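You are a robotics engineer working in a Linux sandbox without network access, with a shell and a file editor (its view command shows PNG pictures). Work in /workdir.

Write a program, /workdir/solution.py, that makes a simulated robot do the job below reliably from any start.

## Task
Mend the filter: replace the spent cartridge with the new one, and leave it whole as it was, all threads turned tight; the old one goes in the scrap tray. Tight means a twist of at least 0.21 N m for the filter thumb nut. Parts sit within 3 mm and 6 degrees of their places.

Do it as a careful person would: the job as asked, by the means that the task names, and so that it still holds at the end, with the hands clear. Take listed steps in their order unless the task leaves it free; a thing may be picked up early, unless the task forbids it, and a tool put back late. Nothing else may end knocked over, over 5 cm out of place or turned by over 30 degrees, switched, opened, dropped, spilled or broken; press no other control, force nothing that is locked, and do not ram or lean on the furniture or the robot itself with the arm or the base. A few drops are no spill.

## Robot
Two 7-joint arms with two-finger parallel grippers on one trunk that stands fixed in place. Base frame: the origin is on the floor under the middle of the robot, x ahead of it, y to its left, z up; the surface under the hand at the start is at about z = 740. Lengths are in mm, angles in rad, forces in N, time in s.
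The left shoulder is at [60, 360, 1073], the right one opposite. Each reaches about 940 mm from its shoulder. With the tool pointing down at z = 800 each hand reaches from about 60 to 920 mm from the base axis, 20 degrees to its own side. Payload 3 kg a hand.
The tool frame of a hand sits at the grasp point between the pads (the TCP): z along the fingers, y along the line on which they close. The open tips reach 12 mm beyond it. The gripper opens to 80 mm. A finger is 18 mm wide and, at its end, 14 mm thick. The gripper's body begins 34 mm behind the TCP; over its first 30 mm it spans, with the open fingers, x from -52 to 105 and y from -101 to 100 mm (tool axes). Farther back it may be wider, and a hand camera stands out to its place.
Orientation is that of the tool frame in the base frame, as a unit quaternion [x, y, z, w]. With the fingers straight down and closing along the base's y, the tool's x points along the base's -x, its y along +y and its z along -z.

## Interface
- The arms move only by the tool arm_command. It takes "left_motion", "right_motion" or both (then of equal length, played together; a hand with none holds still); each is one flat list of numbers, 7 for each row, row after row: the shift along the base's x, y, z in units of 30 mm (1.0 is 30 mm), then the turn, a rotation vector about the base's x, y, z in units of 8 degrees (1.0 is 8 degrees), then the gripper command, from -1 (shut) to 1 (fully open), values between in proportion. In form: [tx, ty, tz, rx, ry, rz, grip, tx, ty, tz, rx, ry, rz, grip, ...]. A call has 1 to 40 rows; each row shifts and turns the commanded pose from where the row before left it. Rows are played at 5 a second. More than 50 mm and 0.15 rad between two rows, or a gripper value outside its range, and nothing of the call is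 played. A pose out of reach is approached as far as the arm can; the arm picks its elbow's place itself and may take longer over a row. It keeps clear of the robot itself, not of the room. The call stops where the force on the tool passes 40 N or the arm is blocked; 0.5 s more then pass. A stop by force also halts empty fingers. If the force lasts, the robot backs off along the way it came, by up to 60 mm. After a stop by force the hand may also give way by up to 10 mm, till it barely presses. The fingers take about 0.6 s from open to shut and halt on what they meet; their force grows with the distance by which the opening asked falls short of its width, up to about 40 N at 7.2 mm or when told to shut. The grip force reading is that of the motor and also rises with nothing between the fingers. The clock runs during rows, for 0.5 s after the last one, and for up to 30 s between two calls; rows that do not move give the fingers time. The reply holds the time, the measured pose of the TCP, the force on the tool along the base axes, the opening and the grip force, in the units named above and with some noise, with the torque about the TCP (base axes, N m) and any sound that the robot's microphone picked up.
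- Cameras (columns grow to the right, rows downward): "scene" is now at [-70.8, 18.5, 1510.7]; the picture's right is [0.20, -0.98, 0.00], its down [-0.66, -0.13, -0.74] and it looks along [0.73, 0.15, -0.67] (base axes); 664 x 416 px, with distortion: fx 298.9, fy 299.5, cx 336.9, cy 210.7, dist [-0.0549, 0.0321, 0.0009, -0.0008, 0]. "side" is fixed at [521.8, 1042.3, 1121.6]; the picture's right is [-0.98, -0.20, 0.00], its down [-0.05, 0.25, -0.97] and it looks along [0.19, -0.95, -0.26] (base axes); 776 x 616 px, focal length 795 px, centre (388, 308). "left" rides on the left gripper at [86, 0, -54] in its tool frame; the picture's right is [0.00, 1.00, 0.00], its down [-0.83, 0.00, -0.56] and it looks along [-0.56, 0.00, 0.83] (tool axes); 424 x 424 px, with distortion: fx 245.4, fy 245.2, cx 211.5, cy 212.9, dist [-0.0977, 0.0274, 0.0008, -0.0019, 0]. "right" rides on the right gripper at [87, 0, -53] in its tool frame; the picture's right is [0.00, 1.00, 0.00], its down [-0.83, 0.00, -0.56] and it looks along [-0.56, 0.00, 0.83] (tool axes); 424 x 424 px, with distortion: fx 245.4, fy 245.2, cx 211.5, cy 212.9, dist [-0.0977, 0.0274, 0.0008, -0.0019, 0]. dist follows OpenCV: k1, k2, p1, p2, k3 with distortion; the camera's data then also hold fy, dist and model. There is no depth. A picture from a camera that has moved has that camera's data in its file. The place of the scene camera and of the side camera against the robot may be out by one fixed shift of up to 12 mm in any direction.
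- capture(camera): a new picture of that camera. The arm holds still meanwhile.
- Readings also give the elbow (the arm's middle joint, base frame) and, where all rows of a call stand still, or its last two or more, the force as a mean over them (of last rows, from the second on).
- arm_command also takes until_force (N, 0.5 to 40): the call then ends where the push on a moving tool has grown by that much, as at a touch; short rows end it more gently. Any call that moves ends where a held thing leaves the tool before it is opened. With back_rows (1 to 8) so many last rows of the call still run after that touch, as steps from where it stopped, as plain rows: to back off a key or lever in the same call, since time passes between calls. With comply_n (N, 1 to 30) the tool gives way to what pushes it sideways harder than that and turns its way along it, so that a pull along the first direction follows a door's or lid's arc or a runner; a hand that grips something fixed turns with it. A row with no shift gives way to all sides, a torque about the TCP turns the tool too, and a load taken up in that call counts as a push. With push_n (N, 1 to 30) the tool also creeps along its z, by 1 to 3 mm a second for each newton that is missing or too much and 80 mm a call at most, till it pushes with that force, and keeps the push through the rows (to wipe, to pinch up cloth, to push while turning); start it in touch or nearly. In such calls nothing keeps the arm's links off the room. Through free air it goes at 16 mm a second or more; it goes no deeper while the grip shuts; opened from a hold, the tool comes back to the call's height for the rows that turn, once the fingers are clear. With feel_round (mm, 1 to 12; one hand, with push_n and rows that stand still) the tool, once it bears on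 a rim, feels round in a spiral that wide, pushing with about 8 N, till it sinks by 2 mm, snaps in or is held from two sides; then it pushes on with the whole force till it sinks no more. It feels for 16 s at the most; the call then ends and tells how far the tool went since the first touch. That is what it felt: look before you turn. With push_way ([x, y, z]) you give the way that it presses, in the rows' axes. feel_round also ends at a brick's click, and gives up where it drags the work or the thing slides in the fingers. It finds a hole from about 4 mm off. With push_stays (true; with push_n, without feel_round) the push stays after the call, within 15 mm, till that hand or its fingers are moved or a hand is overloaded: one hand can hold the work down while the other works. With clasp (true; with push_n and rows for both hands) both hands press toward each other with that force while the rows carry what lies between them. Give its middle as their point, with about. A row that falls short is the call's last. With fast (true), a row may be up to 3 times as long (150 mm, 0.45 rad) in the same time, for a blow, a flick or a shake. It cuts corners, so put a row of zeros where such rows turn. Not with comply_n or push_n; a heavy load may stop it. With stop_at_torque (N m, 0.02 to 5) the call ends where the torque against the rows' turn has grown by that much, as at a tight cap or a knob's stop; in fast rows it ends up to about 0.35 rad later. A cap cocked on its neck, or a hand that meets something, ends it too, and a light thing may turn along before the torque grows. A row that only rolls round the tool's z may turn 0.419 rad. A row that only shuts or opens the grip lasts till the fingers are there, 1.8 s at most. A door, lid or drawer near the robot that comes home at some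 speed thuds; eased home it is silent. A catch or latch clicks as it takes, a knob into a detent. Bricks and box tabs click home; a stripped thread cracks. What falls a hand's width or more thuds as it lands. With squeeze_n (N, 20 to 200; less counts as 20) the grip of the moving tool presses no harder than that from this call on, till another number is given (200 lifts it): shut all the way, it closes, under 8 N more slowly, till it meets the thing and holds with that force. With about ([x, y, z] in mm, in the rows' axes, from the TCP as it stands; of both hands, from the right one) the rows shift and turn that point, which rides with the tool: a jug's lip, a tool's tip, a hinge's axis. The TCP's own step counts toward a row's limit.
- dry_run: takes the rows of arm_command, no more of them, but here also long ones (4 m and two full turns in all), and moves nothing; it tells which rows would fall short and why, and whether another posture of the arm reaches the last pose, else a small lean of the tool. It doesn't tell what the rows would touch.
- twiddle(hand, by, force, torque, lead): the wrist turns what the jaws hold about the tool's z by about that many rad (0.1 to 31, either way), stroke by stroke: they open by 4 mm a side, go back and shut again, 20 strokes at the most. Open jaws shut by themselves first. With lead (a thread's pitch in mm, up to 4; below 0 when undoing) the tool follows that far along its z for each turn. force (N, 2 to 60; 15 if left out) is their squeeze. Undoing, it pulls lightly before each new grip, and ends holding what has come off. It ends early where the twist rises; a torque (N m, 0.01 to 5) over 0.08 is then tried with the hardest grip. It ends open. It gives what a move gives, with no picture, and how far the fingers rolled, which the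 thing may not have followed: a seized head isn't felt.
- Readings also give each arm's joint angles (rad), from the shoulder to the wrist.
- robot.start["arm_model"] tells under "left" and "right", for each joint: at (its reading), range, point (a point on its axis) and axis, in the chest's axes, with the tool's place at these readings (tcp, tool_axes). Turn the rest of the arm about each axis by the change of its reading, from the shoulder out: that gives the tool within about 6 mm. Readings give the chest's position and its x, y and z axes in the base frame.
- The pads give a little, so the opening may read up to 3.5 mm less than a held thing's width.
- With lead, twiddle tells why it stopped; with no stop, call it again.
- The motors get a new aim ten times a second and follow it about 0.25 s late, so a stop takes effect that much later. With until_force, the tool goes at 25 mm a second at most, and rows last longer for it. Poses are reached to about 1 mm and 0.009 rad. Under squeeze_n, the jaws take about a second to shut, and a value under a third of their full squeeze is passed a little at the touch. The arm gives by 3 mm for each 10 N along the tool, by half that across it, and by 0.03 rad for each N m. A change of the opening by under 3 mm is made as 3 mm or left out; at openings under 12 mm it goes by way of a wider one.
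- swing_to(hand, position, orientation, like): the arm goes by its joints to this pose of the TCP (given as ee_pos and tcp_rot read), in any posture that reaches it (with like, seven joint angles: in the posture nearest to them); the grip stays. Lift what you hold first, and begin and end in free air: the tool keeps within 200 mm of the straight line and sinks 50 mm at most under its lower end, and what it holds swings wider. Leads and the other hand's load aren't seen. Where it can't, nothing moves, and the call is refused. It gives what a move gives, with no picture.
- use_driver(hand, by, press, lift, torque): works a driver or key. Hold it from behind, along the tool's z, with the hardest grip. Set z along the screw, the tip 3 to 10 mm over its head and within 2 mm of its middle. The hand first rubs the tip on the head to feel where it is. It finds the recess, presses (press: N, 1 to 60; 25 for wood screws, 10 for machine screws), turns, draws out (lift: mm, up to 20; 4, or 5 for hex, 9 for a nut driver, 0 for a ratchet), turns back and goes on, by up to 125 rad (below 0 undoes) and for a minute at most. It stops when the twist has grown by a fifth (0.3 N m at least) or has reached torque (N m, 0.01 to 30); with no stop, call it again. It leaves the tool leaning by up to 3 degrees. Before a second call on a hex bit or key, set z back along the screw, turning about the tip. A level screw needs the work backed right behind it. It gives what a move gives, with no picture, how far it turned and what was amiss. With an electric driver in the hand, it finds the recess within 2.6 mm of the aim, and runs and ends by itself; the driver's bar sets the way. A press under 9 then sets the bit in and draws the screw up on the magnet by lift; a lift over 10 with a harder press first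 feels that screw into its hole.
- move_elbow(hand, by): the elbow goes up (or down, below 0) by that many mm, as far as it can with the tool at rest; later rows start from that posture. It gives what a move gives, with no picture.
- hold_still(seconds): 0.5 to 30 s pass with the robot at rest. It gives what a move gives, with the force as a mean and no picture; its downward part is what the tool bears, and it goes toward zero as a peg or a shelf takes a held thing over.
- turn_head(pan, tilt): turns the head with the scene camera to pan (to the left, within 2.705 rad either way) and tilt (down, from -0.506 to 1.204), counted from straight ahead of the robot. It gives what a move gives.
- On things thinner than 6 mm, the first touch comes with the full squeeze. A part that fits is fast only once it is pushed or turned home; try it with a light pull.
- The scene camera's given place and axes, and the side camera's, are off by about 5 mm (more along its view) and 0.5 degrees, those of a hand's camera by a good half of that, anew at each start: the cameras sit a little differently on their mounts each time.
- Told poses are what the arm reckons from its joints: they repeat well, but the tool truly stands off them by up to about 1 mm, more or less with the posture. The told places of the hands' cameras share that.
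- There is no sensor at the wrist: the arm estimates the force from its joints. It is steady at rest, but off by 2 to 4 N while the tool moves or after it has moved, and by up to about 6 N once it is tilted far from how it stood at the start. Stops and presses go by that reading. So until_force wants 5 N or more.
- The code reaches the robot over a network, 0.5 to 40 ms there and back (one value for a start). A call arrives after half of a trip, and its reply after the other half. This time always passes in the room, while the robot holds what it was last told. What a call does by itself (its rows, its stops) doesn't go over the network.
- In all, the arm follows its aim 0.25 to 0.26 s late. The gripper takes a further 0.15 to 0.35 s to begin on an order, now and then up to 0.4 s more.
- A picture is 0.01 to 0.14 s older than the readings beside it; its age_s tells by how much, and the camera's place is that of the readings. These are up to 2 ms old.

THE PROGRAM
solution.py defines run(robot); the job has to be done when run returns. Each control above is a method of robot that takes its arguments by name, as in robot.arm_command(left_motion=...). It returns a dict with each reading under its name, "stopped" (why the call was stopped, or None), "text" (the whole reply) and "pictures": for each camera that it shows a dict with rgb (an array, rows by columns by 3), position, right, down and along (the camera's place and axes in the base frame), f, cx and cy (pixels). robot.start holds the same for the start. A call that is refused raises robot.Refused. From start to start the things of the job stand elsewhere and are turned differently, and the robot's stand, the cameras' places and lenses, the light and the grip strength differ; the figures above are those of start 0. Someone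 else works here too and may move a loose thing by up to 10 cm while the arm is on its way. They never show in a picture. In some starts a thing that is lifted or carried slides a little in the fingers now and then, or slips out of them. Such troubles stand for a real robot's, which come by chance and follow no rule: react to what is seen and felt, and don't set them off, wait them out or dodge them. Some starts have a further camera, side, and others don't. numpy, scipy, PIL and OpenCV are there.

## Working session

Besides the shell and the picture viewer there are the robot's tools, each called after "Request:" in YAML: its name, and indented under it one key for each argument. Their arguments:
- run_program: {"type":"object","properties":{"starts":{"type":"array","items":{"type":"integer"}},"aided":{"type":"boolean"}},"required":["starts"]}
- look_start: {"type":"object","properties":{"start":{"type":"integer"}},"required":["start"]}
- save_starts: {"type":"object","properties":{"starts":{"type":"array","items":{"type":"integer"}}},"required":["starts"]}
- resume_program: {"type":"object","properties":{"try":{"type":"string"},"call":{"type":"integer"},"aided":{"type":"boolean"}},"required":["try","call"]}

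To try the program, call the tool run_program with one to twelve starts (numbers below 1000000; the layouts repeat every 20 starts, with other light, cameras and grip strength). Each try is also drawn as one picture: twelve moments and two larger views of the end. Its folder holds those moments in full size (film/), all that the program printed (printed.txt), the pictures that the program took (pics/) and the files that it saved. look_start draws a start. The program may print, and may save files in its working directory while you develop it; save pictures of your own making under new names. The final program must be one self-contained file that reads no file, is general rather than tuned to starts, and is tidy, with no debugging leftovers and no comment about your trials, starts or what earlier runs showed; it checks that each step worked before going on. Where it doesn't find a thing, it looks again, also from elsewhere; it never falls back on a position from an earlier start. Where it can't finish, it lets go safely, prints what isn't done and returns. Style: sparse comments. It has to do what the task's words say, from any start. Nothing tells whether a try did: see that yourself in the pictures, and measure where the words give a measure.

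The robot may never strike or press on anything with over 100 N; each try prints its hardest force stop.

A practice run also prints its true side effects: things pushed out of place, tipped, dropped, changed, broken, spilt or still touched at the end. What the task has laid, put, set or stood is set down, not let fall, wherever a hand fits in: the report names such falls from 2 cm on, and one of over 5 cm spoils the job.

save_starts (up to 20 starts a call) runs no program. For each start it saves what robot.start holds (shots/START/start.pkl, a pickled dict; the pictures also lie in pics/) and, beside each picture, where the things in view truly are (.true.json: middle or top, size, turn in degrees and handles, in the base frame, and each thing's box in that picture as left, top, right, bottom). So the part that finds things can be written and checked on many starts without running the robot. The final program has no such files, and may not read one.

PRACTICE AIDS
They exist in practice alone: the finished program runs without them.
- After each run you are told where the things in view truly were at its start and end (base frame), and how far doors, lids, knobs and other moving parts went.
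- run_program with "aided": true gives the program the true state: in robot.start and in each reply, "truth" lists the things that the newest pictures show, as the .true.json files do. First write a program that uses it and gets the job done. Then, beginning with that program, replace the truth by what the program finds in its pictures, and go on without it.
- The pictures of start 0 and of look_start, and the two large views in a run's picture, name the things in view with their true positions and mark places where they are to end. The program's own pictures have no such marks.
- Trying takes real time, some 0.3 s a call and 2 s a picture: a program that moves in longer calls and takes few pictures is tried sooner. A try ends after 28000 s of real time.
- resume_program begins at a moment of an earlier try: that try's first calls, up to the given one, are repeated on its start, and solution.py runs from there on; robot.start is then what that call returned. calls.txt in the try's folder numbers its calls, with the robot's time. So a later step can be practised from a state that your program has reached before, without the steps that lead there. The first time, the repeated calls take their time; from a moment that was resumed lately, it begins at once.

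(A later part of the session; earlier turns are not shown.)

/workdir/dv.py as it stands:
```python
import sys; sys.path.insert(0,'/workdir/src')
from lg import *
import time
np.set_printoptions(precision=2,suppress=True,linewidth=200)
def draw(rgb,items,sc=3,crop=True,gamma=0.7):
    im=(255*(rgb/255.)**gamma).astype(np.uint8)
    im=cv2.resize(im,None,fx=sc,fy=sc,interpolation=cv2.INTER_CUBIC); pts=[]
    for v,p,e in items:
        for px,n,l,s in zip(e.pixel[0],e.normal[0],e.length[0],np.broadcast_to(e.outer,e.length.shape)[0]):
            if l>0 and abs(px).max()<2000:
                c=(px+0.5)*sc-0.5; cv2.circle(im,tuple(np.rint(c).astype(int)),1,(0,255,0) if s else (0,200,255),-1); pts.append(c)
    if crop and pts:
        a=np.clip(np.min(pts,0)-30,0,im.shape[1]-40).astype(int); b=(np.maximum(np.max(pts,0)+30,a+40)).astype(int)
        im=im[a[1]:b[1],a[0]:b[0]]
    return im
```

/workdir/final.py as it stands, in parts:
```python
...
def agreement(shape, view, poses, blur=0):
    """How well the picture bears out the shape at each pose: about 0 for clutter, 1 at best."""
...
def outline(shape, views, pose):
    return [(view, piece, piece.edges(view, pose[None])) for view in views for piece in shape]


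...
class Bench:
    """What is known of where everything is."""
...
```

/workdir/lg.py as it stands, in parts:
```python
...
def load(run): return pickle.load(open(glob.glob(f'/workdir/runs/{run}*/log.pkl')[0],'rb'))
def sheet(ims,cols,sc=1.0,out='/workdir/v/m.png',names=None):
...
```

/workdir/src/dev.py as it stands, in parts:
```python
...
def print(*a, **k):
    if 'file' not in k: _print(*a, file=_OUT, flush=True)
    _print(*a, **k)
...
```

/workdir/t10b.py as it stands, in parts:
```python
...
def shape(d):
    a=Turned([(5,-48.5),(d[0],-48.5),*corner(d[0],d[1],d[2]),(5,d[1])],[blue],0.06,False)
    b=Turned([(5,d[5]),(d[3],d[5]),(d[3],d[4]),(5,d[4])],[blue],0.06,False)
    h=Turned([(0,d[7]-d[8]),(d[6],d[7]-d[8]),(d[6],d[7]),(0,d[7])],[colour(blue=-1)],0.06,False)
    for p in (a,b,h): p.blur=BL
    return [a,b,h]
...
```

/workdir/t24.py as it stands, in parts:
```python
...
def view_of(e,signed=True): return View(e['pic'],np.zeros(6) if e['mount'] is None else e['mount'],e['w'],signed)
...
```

```bash
cd /workdir && ls runs | tail -8; cut -c1-200 runs/032_start9/dev.txt | sed -n 1,200p | awk 'NR>25' | head -70; cat lg.py t24.py
```

```text
031_start12
031_start14
031_start16
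031_start18
032_start1
032_start109
032_start15
032_start9
[   384] placing   [589.8 162.1 818.4] [30. 45.]
[   405] lower   above 8.3 z 818.7 F [1.  2.2 2.6]
[   408] ELBOW right [ 196. -108. 1230.] [ 196. -108. 1230.]
[   416] ELBOW right [ 138. -401. 1388.] [ 123. -385. 1393.]
[   423] SWING right ([442.4, -37.9, 1108.4], [1.606, -0.262, -0.843, 2.161, -0.211, 1.164, 0.866])
[   432] weigh   0.48 lean 0
[   438] weigh   0.78 lean 0
[   438] examine #29 True spent cartridge [574.2 136.2 790.5] lean 0 az 0 err [1.2 1.2 0.5] true tilt 0
[   450] weigh   0.83 lean 90
[   450] examine #32 True new cartridge [ 475.8 -123.8  761. ] lean 90 az 14 err [0.8 1.2 1. ] true tilt 90
[   456] choose_grasp   right [ 498.6 -118.2  761. ] [ -6.1 -45. ] open 78
[   473] check_hold   [15.8 -0.  15.7] 44.8 true [ 7.  -2.2 38.4]
[   478] check_hold   [15.8 -0.  15.7] 44.8 true [ 7.7 -2.7 38.2]
[   479]   stop: arm_command stopped in row 4 (right hand): the force on the tool changed by as much as was asked; the commanded pose now lies on the row's line, as far along as the tool got [676.9, -
Setback: the new cartridge slipped out
[   495] height_on_rod   0.07 rise 26
[   495] height_on_rod   0.06 rise 22
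[   495] examine_rod #41 False new cartridge: none head [676.8 -32.1]
[   514] height_on_rod   0.06 rise 23
[   514] height_on_rod   0.06 rise 25
[   514] examine_rod #45 False new cartridge: none head [676.8 -32.5]
[   529] examine #47 False new cartridge: none
[   532] examine #48 False new cartridge: none
[   541] SWING right ([357.9, 193.3, 1030.1], [0.705, 0.297, 0.41, 1.812, -0.138, 1.058, 1.169])
[   544] SWING right ([357.5, 193.1, 1030.5], [1.098, 0.272, -0.019, 1.817, -0.002, 1.047, 1.08])
[   552] ELBOW right [ -10. -466. 1374.] [ -10. -465. 1374.]
[   554] ELBOW right [ -55. -487. 1351.] [ -62. -467. 1356.]
[   556] ELBOW right [ -88. -469. 1343.] [ -92. -446. 1349.]
[   567] weigh   0.18 lean 90
[   575] weigh   0.18 lean 90
[   578] examine #54 False new cartridge: none
[   587] ELBOW right [ -99. -450. 1344.] [-106. -411. 1350.]
[   613] examine #60 False new cartridge: none
[   643] ELBOW right [ -15. -456. 1376.] [ -15. -455. 1376.]
[   645] ELBOW right [ -49. -471. 1360.] [ -59. -441. 1366.]
[   647] ELBOW right [ -77. -441. 1358.] [ -80. -408. 1364.]
[   665] weigh   0.22 lean 90
[   668] weigh   0.24 lean 90
[   672] weigh   0.23 lean 90
[   672] examine #71 False new cartridge: none
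[   680] ELBOW right [ -36. -452. 1371.] [ -49. -411. 1377.]
[   683] ELBOW right [-125. -431. 1332.] [-125. -431. 1333.]
[   710] calibrate left [-0.7 -0.4  2.1] [0.12, 0.16, -0.03] filter head [675.7 -32.8 749. ] lean 90 az 99 err [  0.7   0.2 -79. ] true tilt 0
[   714] examine #80 False new cartridge: none
[   718] ELBOW right [-139. -432. 1321.] [-140. -432. 1321.]
[   732] examine #83 False new cartridge: none
Stopped, because the new cartridge was not found. Not done: fit the new cartridge; fit the pressure plate; fit the bowl; screw the thumb nut tight; see that the spent cartridge is still in the tray
cpu 53 pics 83
import pickle, glob, cv2, numpy as np, sys
def load(run): return pickle.load(open(glob.glob(f'/workdir/runs/{run}*/log.pkl')[0],'rb'))
def sheet(ims,cols,sc=1.0,out='/workdir/v/m.png',names=None):
    L=[]
    for k,im in enumerate(ims):
        if im.dtype!=np.uint8: im=np.clip(im,0,255).astype(np.uint8)
        if im.ndim==2: im=np.dstack([im]*3)
        im=cv2.resize(im,None,fx=sc,fy=sc,interpolation=cv2.INTER_AREA if sc<1 else cv2.INTER_CUBIC).copy()
        if names: cv2.putText(im,names[k],(3,12),0,0.4,(0,255,255),1)
        L.append(im)
    h=max(i.shape[0] for i in L); w=max(i.shape[1] for i in L)
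    W=np.zeros((h*((len(L)+cols-1)//cols),w*min(cols,len(L)),3),np.uint8)
    for k,i in enumerate(L): W[k//cols*h:k//cols*h+i.shape[0],k%cols*w:k%cols*w+i.shape[1]]=i
    cv2.imwrite(out,W[...,::-1])
from dv import *
from core import *
import core
def bench_of(e):
    B=Bench()
    for t in (B.board,B.head,B.tray,*B.parts): t.pose=None if e['poses'][t.name] is None else e['poses'][t.name].copy()
    B.stack=[p for p in (B.spent,B.new,B.plate,B.bowl,B.nut) if p.name in e['stack']]
    return B
def view_of(e,signed=True): return View(e['pic'],np.zeros(6) if e['mount'] is None else e['mount'],e['w'],signed)
tube = [(5.5, -37.5), (20.8, -37.5), (20.8, 37.5), (5.5, 37.5)]
body = [(5.5, -33.5), (19.8, -33.5), (19.8, 33.5), (5.5, 33.5)]
V={'now':[Turned(tube,[colour(light=-0.3, red=2), colour(red=-0.5)],0.12)],
   'both':[Turned(tube,[colour(light=-0.3, red=2), colour(red=-0.5),colour(light=0.7),colour(light=-0.7)],0.12)],
   'light':[Turned(tube,[colour(light=-0.3, red=2), colour(red=-0.5),colour(light=0.7)],0.12)],
   }
if __name__=='__main__':
  S=[('016_start13',[37,38,39,40,41,47,48,49,50,51,54,55,56,64,65,66,71,72,73,74,79]),('013_start10',[21,22,23,24,36]),('013_start12',[24,25,26,27]),('013_start8',[21,22,23,39,44,47]),('016_start15',range(9,60,4))]
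  for run,idx in S:
    L=load(run)
    for i in idx:
        e=L[i]; c=np.array(e['all']['spent cartridge']['centre']); s=f"{run[4:]} {i} {e['tag'][:9]:9} "
        for k,sh in V.items():
            B=bench_of(e); B.spent.shape=sh; B.spent.pose=None; v=view_of(e)
            M=B.search(B.spent,v); t=best([m for m in M if np.linalg.norm(m.pose[:3]-c)<15]); f=best([m for m in M if apart(m.pose,c)>30])
            s+=f' | {k} {t.score:.2f} f {f.score:.2f}'+(f' {f.pose[:3].round()} {lean_of(f.pose):.0f}' if f.score>0.4 else '')
        print(s)
```

```bash
cd /workdir && cut -c1-220 runs/032_start109/dev.txt | awk 'NR>25' | head -90; cat mv.py
```

```text
[   381] choose_grasp   right [675.5 -32.8 856.4] [15. 45.] open 68
[   388] placing   [596.  154.  818.1] [30. 45.]
[   409] lower   above 7.9 z 818.0 F [-1.3 -5.   2.6]
[   411] ELBOW right [ 203. -112. 1231.] [ 203. -112. 1231.]
[   430] weigh   0.79 lean 0
[   430] examine #27 True spent cartridge [597.2 154.3 790.5] lean 0 az 0 err [1.2 0.3 0.5] true tilt 0
[   442] weigh   0.81 lean 90
[   442] examine #30 True new cartridge [ 474.9 -124.6  761. ] lean 90 az 15 err [-0.1  0.4  1. ] true tilt 90
[   448] choose_grasp   right [ 497.7 -118.6  761. ] [ -5.4 -45. ] open 78
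[   448] ELBOW right [ 227. -189. 1295.] [ 233. -200. 1299.]
[   466] check_hold   [21.7  0.  21.4] 45.1 true [20.6  0.2 22. ]
[   470] check_hold   [21.7  0.  21.4] 45.1 true [20.4 -0.4 21.8]
[   481] lower   above 109.0 z 947.5 F [ 1.8 -3.5  1.1]
[   481] check_hold   [21.7  0.  21.4] 45.1 true [19.6 -0.7 22.1]
[   498] lower   above 19.6 z 858.1 F [-0.8 -5.   0.1]
[   501] ELBOW right [ 235. -176. 1278.] [ 235. -176. 1278.]
[   508] ELBOW right [ 218. -180. 1295.] [ 238. -220. 1308.]
[   517] height_on_rod   0.56 rise 0
[   517] height_on_rod   0.54 rise 0
[   517] examine_rod #40 True new cartridge [675.2 -32.5 828.5] lean 0 az 0 err [-1.8  0.5  0.5] true tilt 180 head [675.2 -32.5]
[   531] weigh   0.92 lean 0
[   531] examine #43 True pressure plate [ 432.5 -268.6  748. ] lean 0 az 0 err [-0.5  0.4  0. ] true tilt 0
[   531] choose_grasp   right [ 432.5 -268.6  760. ] [0. 0.] open 50
[   550] check_hold   [ 0.  -0.  12.1] -0.1 true [-0.2  0.8 11.5]
[   559] lower   above 11.5 z 885.6 F [-0.4 -1.8 -0.4]
[   572] height_on_rod   0.62 rise 0
[   572] height_on_rod   0.62 rise 0
[   572] examine_rod #50 True pressure plate [675.7 -32.6 874. ] lean 0 az 0 err [-0.3 -0.6  0. ] true tilt 0 head [675.7 -32.6]
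[   586] weigh   0.33 lean 0
[   596] SWING right ([356.4, 197.3, 955.7], [1.175, 0.374, -0.101, 1.869, 0.054, 0.902, 1.127])
[   603] ELBOW right [  15. -455. 1382.] [  16. -455. 1382.]
[   605] ELBOW right [ -32. -505. 1351.] [ -55. -473. 1357.]
[   608] ELBOW right [ -99. -492. 1326.] [-116. -453. 1332.]
[   627] calibrate left [-1.2 -1.8 -4.6] [0.13, -0.05, 0.05] filter head [674.9 -33.4 749. ] lean 90 az 99 err [ -1.1  -0.4 -79. ] true tilt 0
[   631] examine #62 False bowl: none
[   642] height_on_rod   0.00 rise 68
[   642] examine_rod #65 False bowl: none head [674.7 -33.9]
[   652] ELBOW right [-135. -453. 1318.] [-144. -410. 1323.]
[   664] SWING right ([371.0, 204.2, 955.6], [0.597, 0.463, 0.525, 1.81, -0.279, 0.941, 1.239])
[   679] ELBOW right [  -2. -440. 1384.] [  -1. -440. 1384.]
[   681] ELBOW right [ -48. -470. 1361.] [ -60. -441. 1366.]
[   684] ELBOW right [ -94. -444. 1348.] [ -98. -408. 1354.]
[   700] examine #69 False bowl: none
[   704] examine #70 False bowl: none
[   720] weigh   0.18 lean 90
[   729] weigh   0.18 lean 90
[   736] weigh   0.20 lean 90
[   736] examine #77 False bowl: none
[   742] examine #78 False bowl: none
[   750] ELBOW right [ -27. -438. 1378.] [ -29. -411. 1383.]
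[   763] examine #80 False bowl: none
[   765] examine #81 False bowl: none
[   785] weigh   0.62 lean 0
[   785] examine #84 True bowl [348.  194.3 788.5] lean 0 az 0 err [-0.   1.3 -0.5] true tilt 0
[   785] choose_grasp   right [348.  194.3 825. ] [0. 0.] open 80
[   806] check_hold   [ 0.3  0.  36.4] 0.1 true [ 1.5  0.5 35.7]
[   821] lower   above 11.8 z 875.7 F [-0.3 -0.9  1.6]
[   836] height_on_rod   0.08 rise 0
[   847] lower   above 8.0 z 900.0 F [-1.4 -3.8 -0.2]
[   850] examine_rod #91 True bowl [675.7 -32.1 839.5] lean 0 az 0 err [-0.3 -0.1 -0.5] true tilt 0 head [675.7 -32.1]
[   861] weigh   0.59 lean 0
[   861] examine #94 True thumb nut [377.4  -0.7 748. ] lean 0 az 0 err [-0.6  1.3  0. ] true tilt 0
[   861] choose_grasp   right [377.4  -0.7 754.5] [0. 0.] open 54
[   878] check_hold   [0.1 0.  6.8] 0.1 true [ 0.4 -0.   6.3]
[   885] lower   above 21.0 z 919.7 F [-2.3 -2.7  1.7]
[   885] check_hold   [0.1 0.  6.8] 0.1 true [ 0.2 -0.2  6.7]
[   885]   stop: arm_command stopped in row 3 (right hand): it sank and bears again, or is held from two sides; the commanded pose is now the measured one [676.4, -32.6, 910.4] [-1.1, -3.0, 1.0] []
[   892] lower   above 11.9 z 910.6 F [-1.9 -1.6  0.3]
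[   905] height_on_rod   0.71 rise 9
[   905] height_on_rod   0.74 rise 8
[   905] examine_rod #102 True thumb nut [676.3 -31.7 904. ] lean 0 az 0 err [0.3 1.3 0. ] true tilt 0 head [676.3 -31.7]
[  1041]   stop: twiddle the twist at the wrist rose to the torque asked for [676.7, -33.4, 901.5] [-1.2, -3.4, -0.2] []
[  1094] height_on_rod   0.73 rise 0
[  1094] height_on_rod   0.74 rise 0
[  1094] examine_rod #105 True thumb nut [676.2 -32.1 896. ] lean 0 az 0 err [0.2 0.9 0. ] true tilt 0 head [676.2 -32.1]
[  1113] pull_tight True [-0.09, -0.08, -0.09, 0.06, -0.05, -0.03, -0.01, 0.03, 0.19, 0.31, 0.28, 0.33, 0.21, 0.13]
[  1128] weigh   0.80 lean 0
[  1128] examine #108 True spent cartridge [597.6 155.8 790.5] lean 0 az 0 err [1.6 0.8 0.5] true tilt 0
The filter has its new cartridge and is tight; the spent one is in the scrap tray.
cpu 66 pics 108
import pickle,sys,numpy as np
np.set_printoptions(precision=2,suppress=True,linewidth=220)
M=pickle.load(open(f'runs/{sys.argv[1]}/mov.pkl','rb')); a,b=float(sys.argv[2]),float(sys.argv[3]); last={}
for c,n,d in M:
    for h in d:
        p,q,e,f,w=d[h]
        if a<=c<=b and (h not in last or np.abs(np.subtract(q,last[h])).max()>0.02): print(f'{c:5.0f} {h[0]} {np.round(p).astype(int)} q{np.array(q)} el{np.round(e).astype(int)} F{np.round(f).astype(int)} w{w:.0f}')
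        last[h]=q
```

```bash
cd /workdir && cat > t54.py <<'E'
from t24 import *
from lg import *
import glob,pickle
from scipy.spatial.transform import Rotation as Rot
np.set_printoptions(precision=1,suppress=True,linewidth=200)
D=[]
for f in sorted(glob.glob('runs/0[23]*/log.pkl')):
    if int(f[5:8])<22: continue
    try: L=pickle.load(open(f,'rb'))
    except Exception as ex: continue
    for i,e in enumerate(L):
        if e['tag'].startswith('check_hold') and e['hold'] is not None: D.append((f[5:-8],i,e))
pickle.dump(D,open('holds.pkl','wb'))
print(len(D))
from collections import Counter
print(Counter(e['tag'] for _,_,e in D))
print([t for t in D[-1][2]['truth']][:2])
E
python t54.py; cat dv.py
```

```text
128
Counter({'check_hold:new cartridge fit:new cartridge': 50, 'check_hold:thumb nut fit:thumb nut': 26, 'check_hold:pressure plate fit:pressure plate': 25, 'check_hold:bowl fit:bowl': 19, 'check_hold:thumb nut thread': 4, 'check_hold:pressure plate thread': 3, 'check_hold:new cartridge thread': 1})
[{'name': 'filter head', 'centre': [675.0, -33.0, 828.0], 'size': [150.0, 130.0, 157.0], 'yaw': -81.0, 'tilt': 0, 'foot_top_z': [749.0, 906.0]}, {'name': 'new cartridge', 'centre': [698.0, -30.0, 953.0], 'size': [42.0, 42.0, 75.0], 'yaw': 164.0, 'tilt': 174, 'foot_top_z': [912.0, 993.0]}]
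import sys; sys.path.insert(0,'/workdir/src')
from lg import *
import time
np.set_printoptions(precision=2,suppress=True,linewidth=200)
def draw(rgb,items,sc=3,crop=True,gamma=0.7):
    im=(255*(rgb/255.)**gamma).astype(np.uint8)
    im=cv2.resize(im,None,fx=sc,fy=sc,interpolation=cv2.INTER_CUBIC); pts=[]
    for v,p,e in items:
        for px,n,l,s in zip(e.pixel[0],e.normal[0],e.length[0],np.broadcast_to(e.outer,e.length.shape)[0]):
            if l>0 and abs(px).max()<2000:
                c=(px+0.5)*sc-0.5; cv2.circle(im,tuple(np.rint(c).astype(int)),1,(0,255,0) if s else (0,200,255),-1); pts.append(c)
    if crop and pts:
        a=np.clip(np.min(pts,0)-30,0,im.shape[1]-40).astype(int); b=(np.maximum(np.max(pts,0)+30,a+40)).astype(int)
        im=im[a[1]:b[1],a[0]:b[0]]
    return im
```

```bash
cd /workdir && cat > t55.py <<'E'
from t24 import *
from lg import *
from itertools import product
import glob,pickle,time
from scipy.spatial.transform import Rotation as Rot
np.set_printoptions(precision=1,suppress=True,linewidth=200)
D=pickle.load(open('holds.pkl','rb'))
B=Bench(); part=B.new; ims=[];names=[]
for run,i,e in D:
    if 'cartridge' not in e['tag']: continue
    v=view_of(e,False); turn=Rot.from_quat(e['q']); p=e['p']; h=e['hold']
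    def W(h): return np.c_[turn.apply(h[:,:3])+p,turn.apply(h[:,3:])]
    s0=agreement(part.shape[:1],v,W(h[None]))[0]
    H=[];K=[]
    for piv,sl,side in product(range(-60,61,5),np.arange(-4,26,1.5),(-4,0,4)):
        R=Rot.from_euler('y',piv,degrees=True); ax=R.apply(h[3:]); c=R.apply(h[:3])-sl*ax+side*np.cross(ax,[0,1,0])
        H.append(np.r_[c,ax]);K.append((piv,sl,side))
    t0=time.time(); H=np.array(H); S=agreement(part.shape[:1],v,W(H)); k=S.argmax()
    t=e['all'].get('new cartridge') if e['all'] else None
    tr=turn.inv().apply(np.array(t['centre'])-p) if t else None
    print(run,i,f'nom {s0:.2f} best {S[k]:.2f} {K[k]} est {H[k,:3]} true {tr} tilt {t and t["tilt"]} {time.time()-t0:.1f}s')
    if s0<0.45: ims.append(draw(e['pic']['rgb'],outline(part.shape[:1],[v],W(H)[k]),1,False)); names.append(f'{run} {i}')
sheet(ims[:8],4,1.0,names=names)
E
python t55.py | cut -c1-150
```

```text
022_start18 52 nom 0.66 best 0.60 (0, np.float64(0.5), 0) est [20.   0.  19.8] true [16.4  0.5 17. ] tilt 0 0.1s
022_start18 54 nom 0.58 best 0.68 (0, np.float64(-4.0), 0) est [16.8  0.  16.6] true [16.5  0.1 17.9] tilt 0 0.1s
025_start17 61 nom 0.41 best 0.51 (5, np.float64(-1.0), -4) est [14.4  0.  17.7] true [16.3  0.  16. ] tilt 0 0.1s
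025_start17 63 nom 0.39 best 0.47 (0, np.float64(2.0), -4) est [14.9  0.  21. ] true [15.7 -0.2 16.4] tilt 1 0.1s
025_start17 64 nom 0.44 best 0.49 (5, np.float64(0.5), -4) est [15.5  0.  18.6] true [16.2  0.3 16.5] tilt 0 0.1s
025_start18 57 nom 0.66 best 0.64 (0, np.float64(2.0), -4) est [15.3  0.  20.9] true [16.7 -0.9 18.1] tilt 0 0.1s
025_start18 59 nom 0.75 best 0.69 (0, np.float64(-2.5), -4) est [12.2  0.  17.7] true [16.8 -0.7 18. ] tilt 0 0.1s
026_start17 64 nom 0.41 best 0.53 (0, np.float64(0.5), -4) est [14.4  0.  19.8] true [15.8 -0.6 16.8] tilt 1 0.1s
026_start17 66 nom 0.37 best 0.50 (0, np.float64(2.0), -4) est [15.4  0.  20.9] true [15.5 -0.5 17.2] tilt 0 0.1s
026_start17 67 nom 0.38 best 0.52 (-5, np.float64(0.5), 0) est [15.6  0.  18.4] true [15.4 -0.4 17.2] tilt 1 0.1s
027_start2 33 nom 0.43 best 0.55 (5, np.float64(0.5), -4) est [15.4  0.  18. ] true [15.2  0.4 18.5] tilt 0 0.1s
027_start2 35 nom 0.37 best 0.51 (5, np.float64(0.5), -4) est [15.4  0.  18. ] true [14.   0.4 18.1] tilt 0 0.1s
027_start2 36 nom 0.36 best 0.53 (0, np.float64(3.5), -4) est [15.9  0.  21.4] true [14.7  0.2 17.7] tilt 0 0.1s
027_start3 36 nom 0.61 best 0.66 (5, np.float64(2.0), -4) est [16.8  0.  19.4] true [17.3  0.8 16.2] tilt 0 0.1s
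027_start3 38 nom 0.62 best 0.65 (5, np.float64(2.0), -4) est [16.8  0.  19.4] true [17.3 -0.1 15.8] tilt 0 0.1s
027_start4 32 nom 0.56 best 0.62 (5, np.float64(0.5), -4) est [16.1  0.  18.6] true [14.8  0.8 17.3] tilt 0 0.1s
027_start4 34 nom 0.45 best 0.51 (5, np.float64(0.5), -4) est [16.1  0.  18.6] true [15.8  0.9 17.5] tilt 0 0.1s
027_start4 35 nom 0.47 best 0.52 (5, np.float64(0.5), -4) est [16.1  0.  18.6] true [15.6  0.4 17.2] tilt 0 0.1s
028_start0 32 nom 0.69 best 0.75 (5, np.float64(0.5), -4) est [15.6  0.  18. ] true [16.9  0.7 15.4] tilt 0 0.1s
028_start0 34 nom 0.62 best 0.68 (5, np.float64(0.5), -4) est [15.6  0.  18. ] true [17.2  0.8 15.6] tilt 0 0.1s
028_start0 35 nom 0.68 best 0.69 (5, np.float64(0.5), -4) est [15.6  0.  18. ] true [17.5  0.8 15.4] tilt 1 0.1s
028_start19 32 nom 0.66 best 0.59 (0, np.float64(0.5), 0) est [17.  0. 17.] true [15.6  0.5 17.5] tilt 0 0.1s
028_start19 34 nom 0.69 best 0.60 (0, np.float64(2.0), -4) est [15.3  0.  20.9] true [16.4  0.4 17.3] tilt 0 0.1s
028_start19 35 nom 0.63 best 0.60 (0, np.float64(0.5), 0) est [17.  0. 17.] true [16.1  0.6 17. ] tilt 0 0.1s
028_start23 32 nom 0.67 best 0.61 (0, np.float64(2.0), -4) est [15.1  0.  20.3] true [15.4  0.9 16. ] tilt 0 0.1s
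028_start23 34 nom 0.60 best 0.60 (0, np.float64(-2.5), -4) est [11.9  0.  17.1] true [16.2  0.8 16.2] tilt 0 0.1s
028_start39 34 nom 0.45 best 0.49 (5, np.float64(11.0), -4) est [23.9  0.  24.8] true [16.9  0.1 16.2] tilt 1 0.1s
028_start39 36 nom 0.53 best 0.58 (-5, np.float64(2.0), 0) est [16.5  0.  19.1] true [16.9 -0.2 16.4] tilt 1 0.1s
028_start39 37 nom 0.54 best 0.55 (-5, np.float64(2.0), 0) est [16.5  0.  19.1] true [16.9  0.4 16.7] tilt 0 0.1s
030_start109 37 nom 0.30 best 0.54 (-5, np.float64(-4.0), -4) est [ 9.5  0.  17.6] true [16.1  0.  17.7] tilt 180 0.1s
030_start109 39 nom 0.31 best 0.53 (-5, np.float64(-4.0), -4) est [ 9.5  0.  17.6] true [14.5 -0.3 16.1] tilt 180 0.1s
030_start109 40 nom 0.29 best 0.52 (-5, np.float64(-4.0), -4) est [ 9.5  0.  17.6] true [14.7 -0.4 16.1] tilt 180 0.0s
031_start106 41 nom 0.68 best 0.64 (5, np.float64(0.5), -4) est [15.6  0.  18.7] true [15.3 -0.6 17.3] tilt 0 0.1s
031_start106 43 nom 0.61 best 0.57 (0, np.float64(2.0), -4) est [15.   0.  21.1] true [15.8  0.1 16.9] tilt 0 0.1s
031_start12 39 nom 0.37 best 0.45 (-10, np.float64(-1.0), 4) est [16.  0. 16.] true [15.6 -0.1 17.5] tilt 0 0.1s
031_start12 41 nom 0.38 best 0.50 (0, np.float64(2.0), -4) est [15.   0.  20.7] true [15.5 -0.2 17.6] tilt 0 0.1s
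031_start14 42 nom 0.50 best 0.57 (5, np.float64(0.5), -4) est [15.8  0.  18.6] true [16.  -0.8 16.9] tilt 0 0.1s
031_start14 44 nom 0.55 best 0.56 (5, np.float64(0.5), -4) est [15.8  0.  18.6] true [16.1 -0.6 16.9] tilt 0 0.1s
031_start16 42 nom 0.50 best 0.59 (5, np.float64(0.5), -4) est [15.4  0.  18.3] true [15.3 -0.1 16.9] tilt 0 0.1s
031_start16 44 nom 0.49 best 0.57 (0, np.float64(2.0), -4) est [14.8  0.  20.7] true [15.5  0.1 17.5] tilt 0 0.1s
031_start18 44 nom 0.45 best 0.65 (0, np.float64(-1.0), 0) est [16.  0. 16.] true [16.3  0.  16.8] tilt 0 0.1s
031_start18 46 nom 0.54 best 0.69 (0, np.float64(2.0), -4) est [15.3  0.  21. ] true [16.2  0.6 15.9] tilt 0 0.1s
032_start1 33 nom 0.45 best 0.63 (5, np.float64(2.0), -4) est [17.6  0.  19.5] true [19.2 -0.4 15.9] tilt 1 0.0s
032_start1 35 nom 0.45 best 0.58 (0, np.float64(2.0), 0) est [18.6  0.  18.2] true [18.9 -0.8 15.6] tilt 1 0.1s
032_start109 33 nom 0.73 best 0.73 (5, np.float64(0.5), -4) est [21.3  0.  22.8] true [20.6  0.2 22. ] tilt 179 0.1s
032_start109 35 nom 0.54 best 0.58 (0, np.float64(-1.0), -4) est [18.2  0.  23.5] true [20.4 -0.4 21.8] tilt 180 0.1s
032_start109 36 nom 0.57 best 0.59 (5, np.float64(0.5), -4) est [21.3  0.  22.8] true [19.6 -0.7 22.1] tilt 180 0.1s
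032_start15 34 nom 0.49 best 0.58 (5, np.float64(0.5), -4) est [15.2  0.  18.6] true [15.4 -0.5 16.3] tilt 0 0.1s
032_start15 36 nom 0.51 best 0.62 (5, np.float64(0.5), -4) est [15.2  0.  18.6] true [15.5 -0.4 16.2] tilt 0 0.1s
032_start9 35 nom 0.08 best 0.37 (-35, np.float64(24.5), -4) est [ 4.1  0.  46.8] true [ 7.1 -2.2 38.4] tilt 174 0.1s
032_start9 37 nom 0.08 best 0.36 (-20, np.float64(12.5), -4) est [11.1  0.  33.2] true [ 7.7 -2.8 38.1] tilt 174 0.1s
```

```bash
cd /workdir && python mv.py 032_start9 455 482; python mv.py 032_start109 447 470;  grep -n -i "slid\|slip" runs/032_start9/*.txt | cut -c1-300 | head; ls runs/032_start9
```

```text
  456 r [ 679  -32 1020] q[ 0.41  0.52  0.09  1.48 -0.05  1.15  0.52] el[ 265 -262 1307] F[-1  1  0] w80
  457 r [607 -66 935] q[0.34 0.52 0.13 1.66 0.09 1.24 0.46] el[ 272 -273 1306] F[3 1 1] w80
  459 r [ 535 -101  849] q[0.27 0.61 0.15 1.78 0.21 1.33 0.4 ] el[ 295 -282 1285] F[1 2 2] w80
  460 r [ 499 -118  816] q[0.26 0.67 0.13 1.81 0.27 1.38 0.35] el[ 308 -283 1271] F[4 2 1] w80
  462 r [ 499 -118  761] q[0.26 0.79 0.13 1.77 0.26 1.31 0.33] el[ 329 -276 1238] F[2 1 3] w80
  466 r [ 499 -118  786] q[0.26 0.73 0.13 1.79 0.26 1.35 0.34] el[ 320 -280 1254] F[ 2  2 -1] w41
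  467 r [ 508 -104  810] q[0.38 0.47 0.1  2.13 0.12 0.81 0.38] el[ 257 -272 1318] F[ 1  1 -1] w36
  469 r [517 -89 861] q[ 0.57  0.27 -0.04  2.4  -0.19  0.32  0.59] el[ 199 -274 1356] F[ 0  0 -1] w35
  472 r [527 -76 960] q[ 0.95  0.09 -0.53  2.4  -1.49  0.08  1.67] el[ 152 -303 1381] F[1 2 0] w35
  473 r [529 -72 986] q[ 0.96  0.04 -0.52  2.37 -1.85  0.12  2.  ] el[ 142 -314 1386] F[1 3 0] w35
  475 r [602 -52 986] q[ 0.97  0.26 -0.6   2.15 -1.62 -0.01  1.81] el[ 182 -264 1360] F[-3  1 -1] w35
  478 r [676 -33 985] q[ 0.71  0.41 -0.36  1.98 -1.12 -0.02  1.31] el[ 228 -252 1332] F[-1  1 -1] w35
  479 r [676 -32 975] q[ 0.78  0.45 -0.43  1.97 -1.18 -0.05  1.4 ] el[ 230 -242 1326] F[0 3 4] w35
  448 r [ 676  -33 1020] q[ 1.02  0.61 -0.7   1.48  0.41  1.19  0.26] el[ 227 -189 1295] F[-1 -2  0] w80
  449 r [ 678  -33 1021] q[ 0.94  0.58 -0.59  1.47  0.34  1.18  0.3 ] el[ 233 -200 1299] F[ 1  0 -1] w80
  450 r [604 -68 934] q[ 0.88  0.58 -0.52  1.65  0.42  1.31  0.25] el[ 240 -207 1299] F[-2  0  1] w80
  451 r [ 534 -102  849] q[ 0.81  0.67 -0.47  1.76  0.53  1.43  0.16] el[ 262 -202 1276] F[-2  1  1] w80
  452 r [ 498 -118  816] q[ 0.76  0.71 -0.43  1.8   0.56  1.5   0.13] el[ 274 -203 1263] F[-1  3 -2] w80
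  455 r [ 498 -118  761] q[ 0.73  0.83 -0.39  1.76  0.59  1.43  0.1 ] el[ 293 -194 1230] F[-1  2  0] w80
  458 r [ 498 -119  786] q[ 0.75  0.78 -0.41  1.77  0.58  1.47  0.11] el[ 284 -196 1245] F[-1  0 -1] w40
  460 r [ 507 -105  809] q[ 0.97  0.53 -0.49  2.11  0.5   0.9   0.11] el[ 218 -198 1309] F[-1 -2 -2] w40
  462 r [516 -89 860] q[ 1.24  0.34 -0.64  2.39  0.35  0.34  0.19] el[ 162 -216 1348] F[ 0 -2 -2] w40
  464 r [526 -75 961] q[ 1.89  0.29 -1.28  2.59  0.09 -0.14  0.39] el[  99 -228 1369] F[ 1 -4 -1] w40
  466 r [528 -72 985] q[ 1.98  0.32 -1.36  2.62  0.11 -0.27  0.37] el[  88 -223 1368] F[ 1 -5 -2] w40
  468 r [601 -53 985] q[ 1.45  0.36 -0.93  2.38 -0.03 -0.21  0.43] el[ 145 -211 1351] F[ 2 -6  1] w40
runs/032_start9/dev.txt:40:Setback: the new cartridge slipped out
runs/032_start9/printed.txt:1:Setback: the new cartridge slipped out
calls.txt
dev.txt
film
film.png
log.pkl
mov.pkl
pics
printed.txt
solution.py
```

View /workdir/v/m.png

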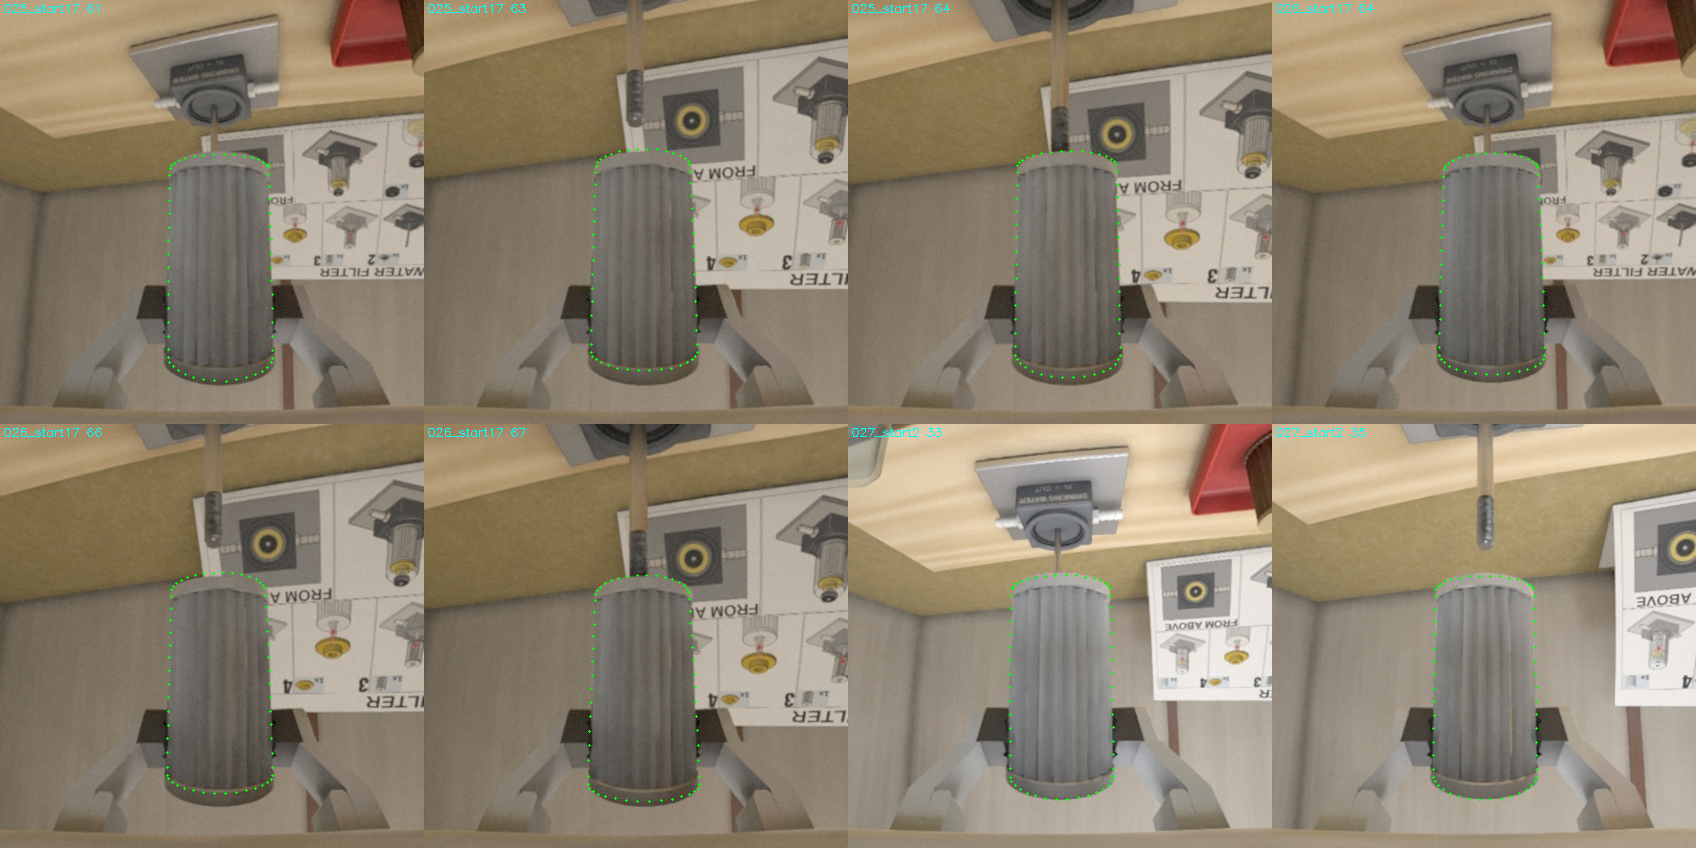

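```bash
cd /workdir && python mv.py 032_start109 572 612; echo; python mv.py 032_start109 655 680; grep -n "" runs/032_start109/calls.txt | sed -n 1,3p | cut -c1-200; awk '{ if ($0 ~ /59[0-9]\./) print }' runs/032_start109/calls.txt | cut -c1-220 | head -20
```

```text
  572 r [672 -33 950] q[ 0.76  0.59 -0.33  1.58  0.21  1.01  0.38] el[ 253 -214 1293] F[-1 -2  0] w80
  574 r [ 595  -37 1003] q[ 0.85  0.31 -0.34  1.86  0.12  0.99  0.46] el[ 192 -250 1351] F[ 2 -1 -1] w80
  575 r [ 519  -42 1056] q[ 0.92  0.05 -0.31  2.05  0.02  1.04  0.59] el[ 137 -301 1385] F[-2 -3 -1] w80
  577 r [ 442  -47 1108] q[ 0.94 -0.19 -0.24  2.18 -0.05  1.15  0.72] el[  87 -357 1398] F[ 1 -1  0] w80
  582 r [ 444   34 1054] q[ 0.98  0.03 -0.18  2.08  0.01  1.04  0.79] el[ 122 -294 1387] F[-1 -2  1] w80
  583 r [ 444  112 1000] q[ 1.08  0.26 -0.2   1.93  0.06  0.96  0.85] el[ 149 -228 1358] F[ 0 -3  2] w80
  584 r [445 153 971] q[ 1.09  0.38 -0.18  1.82  0.08  0.95  0.88] el[ 163 -195 1336] F[ 0 -2 -1] w80
  586 r [381 153 872] q[ 1.14  0.45 -0.13  2.01  0.09  0.69  0.96] el[ 158 -174 1323] F[ 0 -1  1] w80
  589 r [446 153 972] q[ 1.06  0.39 -0.15  1.81  0.07  0.95  0.89] el[ 165 -196 1335] F[0 0 0] w80
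  591 r [382 186 972] q[ 1.14  0.36 -0.11  1.85  0.04  0.94  1.01] el[ 147 -193 1340] F[-1 -3  0] w80
  592 r [365 194 972] q[ 1.16  0.35 -0.1   1.85  0.04  0.93  1.04] el[ 142 -192 1341] F[ 0 -2 -1] w80
  594 r [357 198 957] q[ 1.18  0.37 -0.1   1.87  0.05  0.9   1.13] el[ 142 -187 1337] F[-1 -2 -2] w80
  599 r [352 118 984] q[ 1.14  0.14 -0.12  2.13  0.03  0.87  1.07] el[ 121 -251 1375] F[-1 -1  0] w80
  600 r [ 348   38 1013] q[ 1.09 -0.1  -0.14  2.34 -0.02  0.9   1.01] el[  94 -320 1395] F[-1 -3 -2] w80
  602 r [ 345  -42 1042] q[ 1.02 -0.34 -0.17  2.5  -0.06  0.97  0.93] el[  58 -390 1398] F[ 0 -1  0] w80
  603 r [ 341 -121 1071] q[ 0.95 -0.57 -0.23  2.61 -0.13  1.09  0.86] el[  15 -455 1382] F[ 0 -1  1] w80
  605 r [ 337 -201 1099] q[ 0.86 -0.79 -0.29  2.67 -0.22  1.25  0.74] el[ -32 -505 1351] F[-1 -1 -1] w80
  606 r [ 336 -201 1099] q[ 0.7  -0.77 -0.15  2.67 -0.11  1.23  0.64] el[ -55 -473 1357] F[0 0 0] w80
  608 r [ 333 -281 1128] q[ 0.6  -0.93 -0.24  2.68 -0.19  1.39  0.5 ] el[ -99 -492 1326] F[ 0 -1  0] w80
  609 r [ 333 -280 1129] q[ 0.44 -0.91 -0.12  2.68 -0.09  1.37  0.39] el[-116 -453 1332] F[-1 -2  1] w80
  610 r [ 330 -341 1150] q[ 0.37 -0.97 -0.21  2.64 -0.17  1.46  0.27] el[-136 -453 1317] F[-2 -2  0] w80

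  656 r [ 342 -182 1094] q[ 0.35 -0.72  0.19  2.65  0.13  1.2   0.44] el[ -83 -395 1365] F[ 1 -2  1] w80
  657 r [ 348 -103 1065] q[ 0.39 -0.52  0.32  2.58  0.18  1.06  0.57] el[ -32 -369 1386] F[-2 -1  0] w80
  659 r [ 354  -24 1038] q[ 0.39 -0.29  0.45  2.45  0.15  0.96  0.74] el[  29 -334 1397] F[-1 -4  0] w80
  660 r [ 359   56 1008] q[ 0.4  -0.03  0.55  2.28  0.02  0.9   0.93] el[  99 -297 1391] F[-2 -5  0] w80
  662 r [366 135 981] q[ 0.48  0.24  0.56  2.05 -0.16  0.9   1.13] el[ 166 -256 1364] F[ 0 -1  0] w80
  663 r [371 204 956] q[ 0.6   0.46  0.53  1.81 -0.28  0.94  1.24] el[ 206 -210 1324] F[-1 -4 -1] w80
  665 r [371 205 956] q[ 1.05  0.41  0.02  1.81 -0.02  0.93  1.07] el[ 159 -184 1330] F[-1 -3 -1] w80
  674 r [370 126 974] q[ 0.99  0.19  0.01  2.09 -0.    0.86  1.  ] el[ 137 -241 1367] F[-1  0  0] w80
  675 r [368  49 984] q[ 0.94  0.01 -0.01  2.3  -0.01  0.83  0.93] el[ 111 -292 1388] F[-1 -2  2] w80
  676 r [367 -28 995] q[ 0.88 -0.18 -0.06  2.49 -0.01  0.84  0.83] el[  79 -345 1399] F[ 0 -1  0] w80
  678 r [ 366 -106 1006] q[ 0.84 -0.37 -0.15  2.64 -0.07  0.87  0.74] el[  43 -398 1397] F[-2 -1  0] w80
  679 r [ 364 -185 1016] q[ 0.74 -0.56 -0.22  2.75 -0.14  0.94  0.63] el[  -2 -440 1384] F[-1  0  2] w80
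1:1 3.4 s arm_command
2:2 4.8 s arm_command
3:3 6.1 s arm_command
303 591.3 s arm_command
304 592.1 s arm_command
305 592.1 s capture
306 593.7 s arm_command
307 594.5 s arm_command
308 595.3 s arm_command
309 596.0 s arm_command
310 596.9 s swing_to
311 597.7 s arm_command
312 599.1 s arm_command
```

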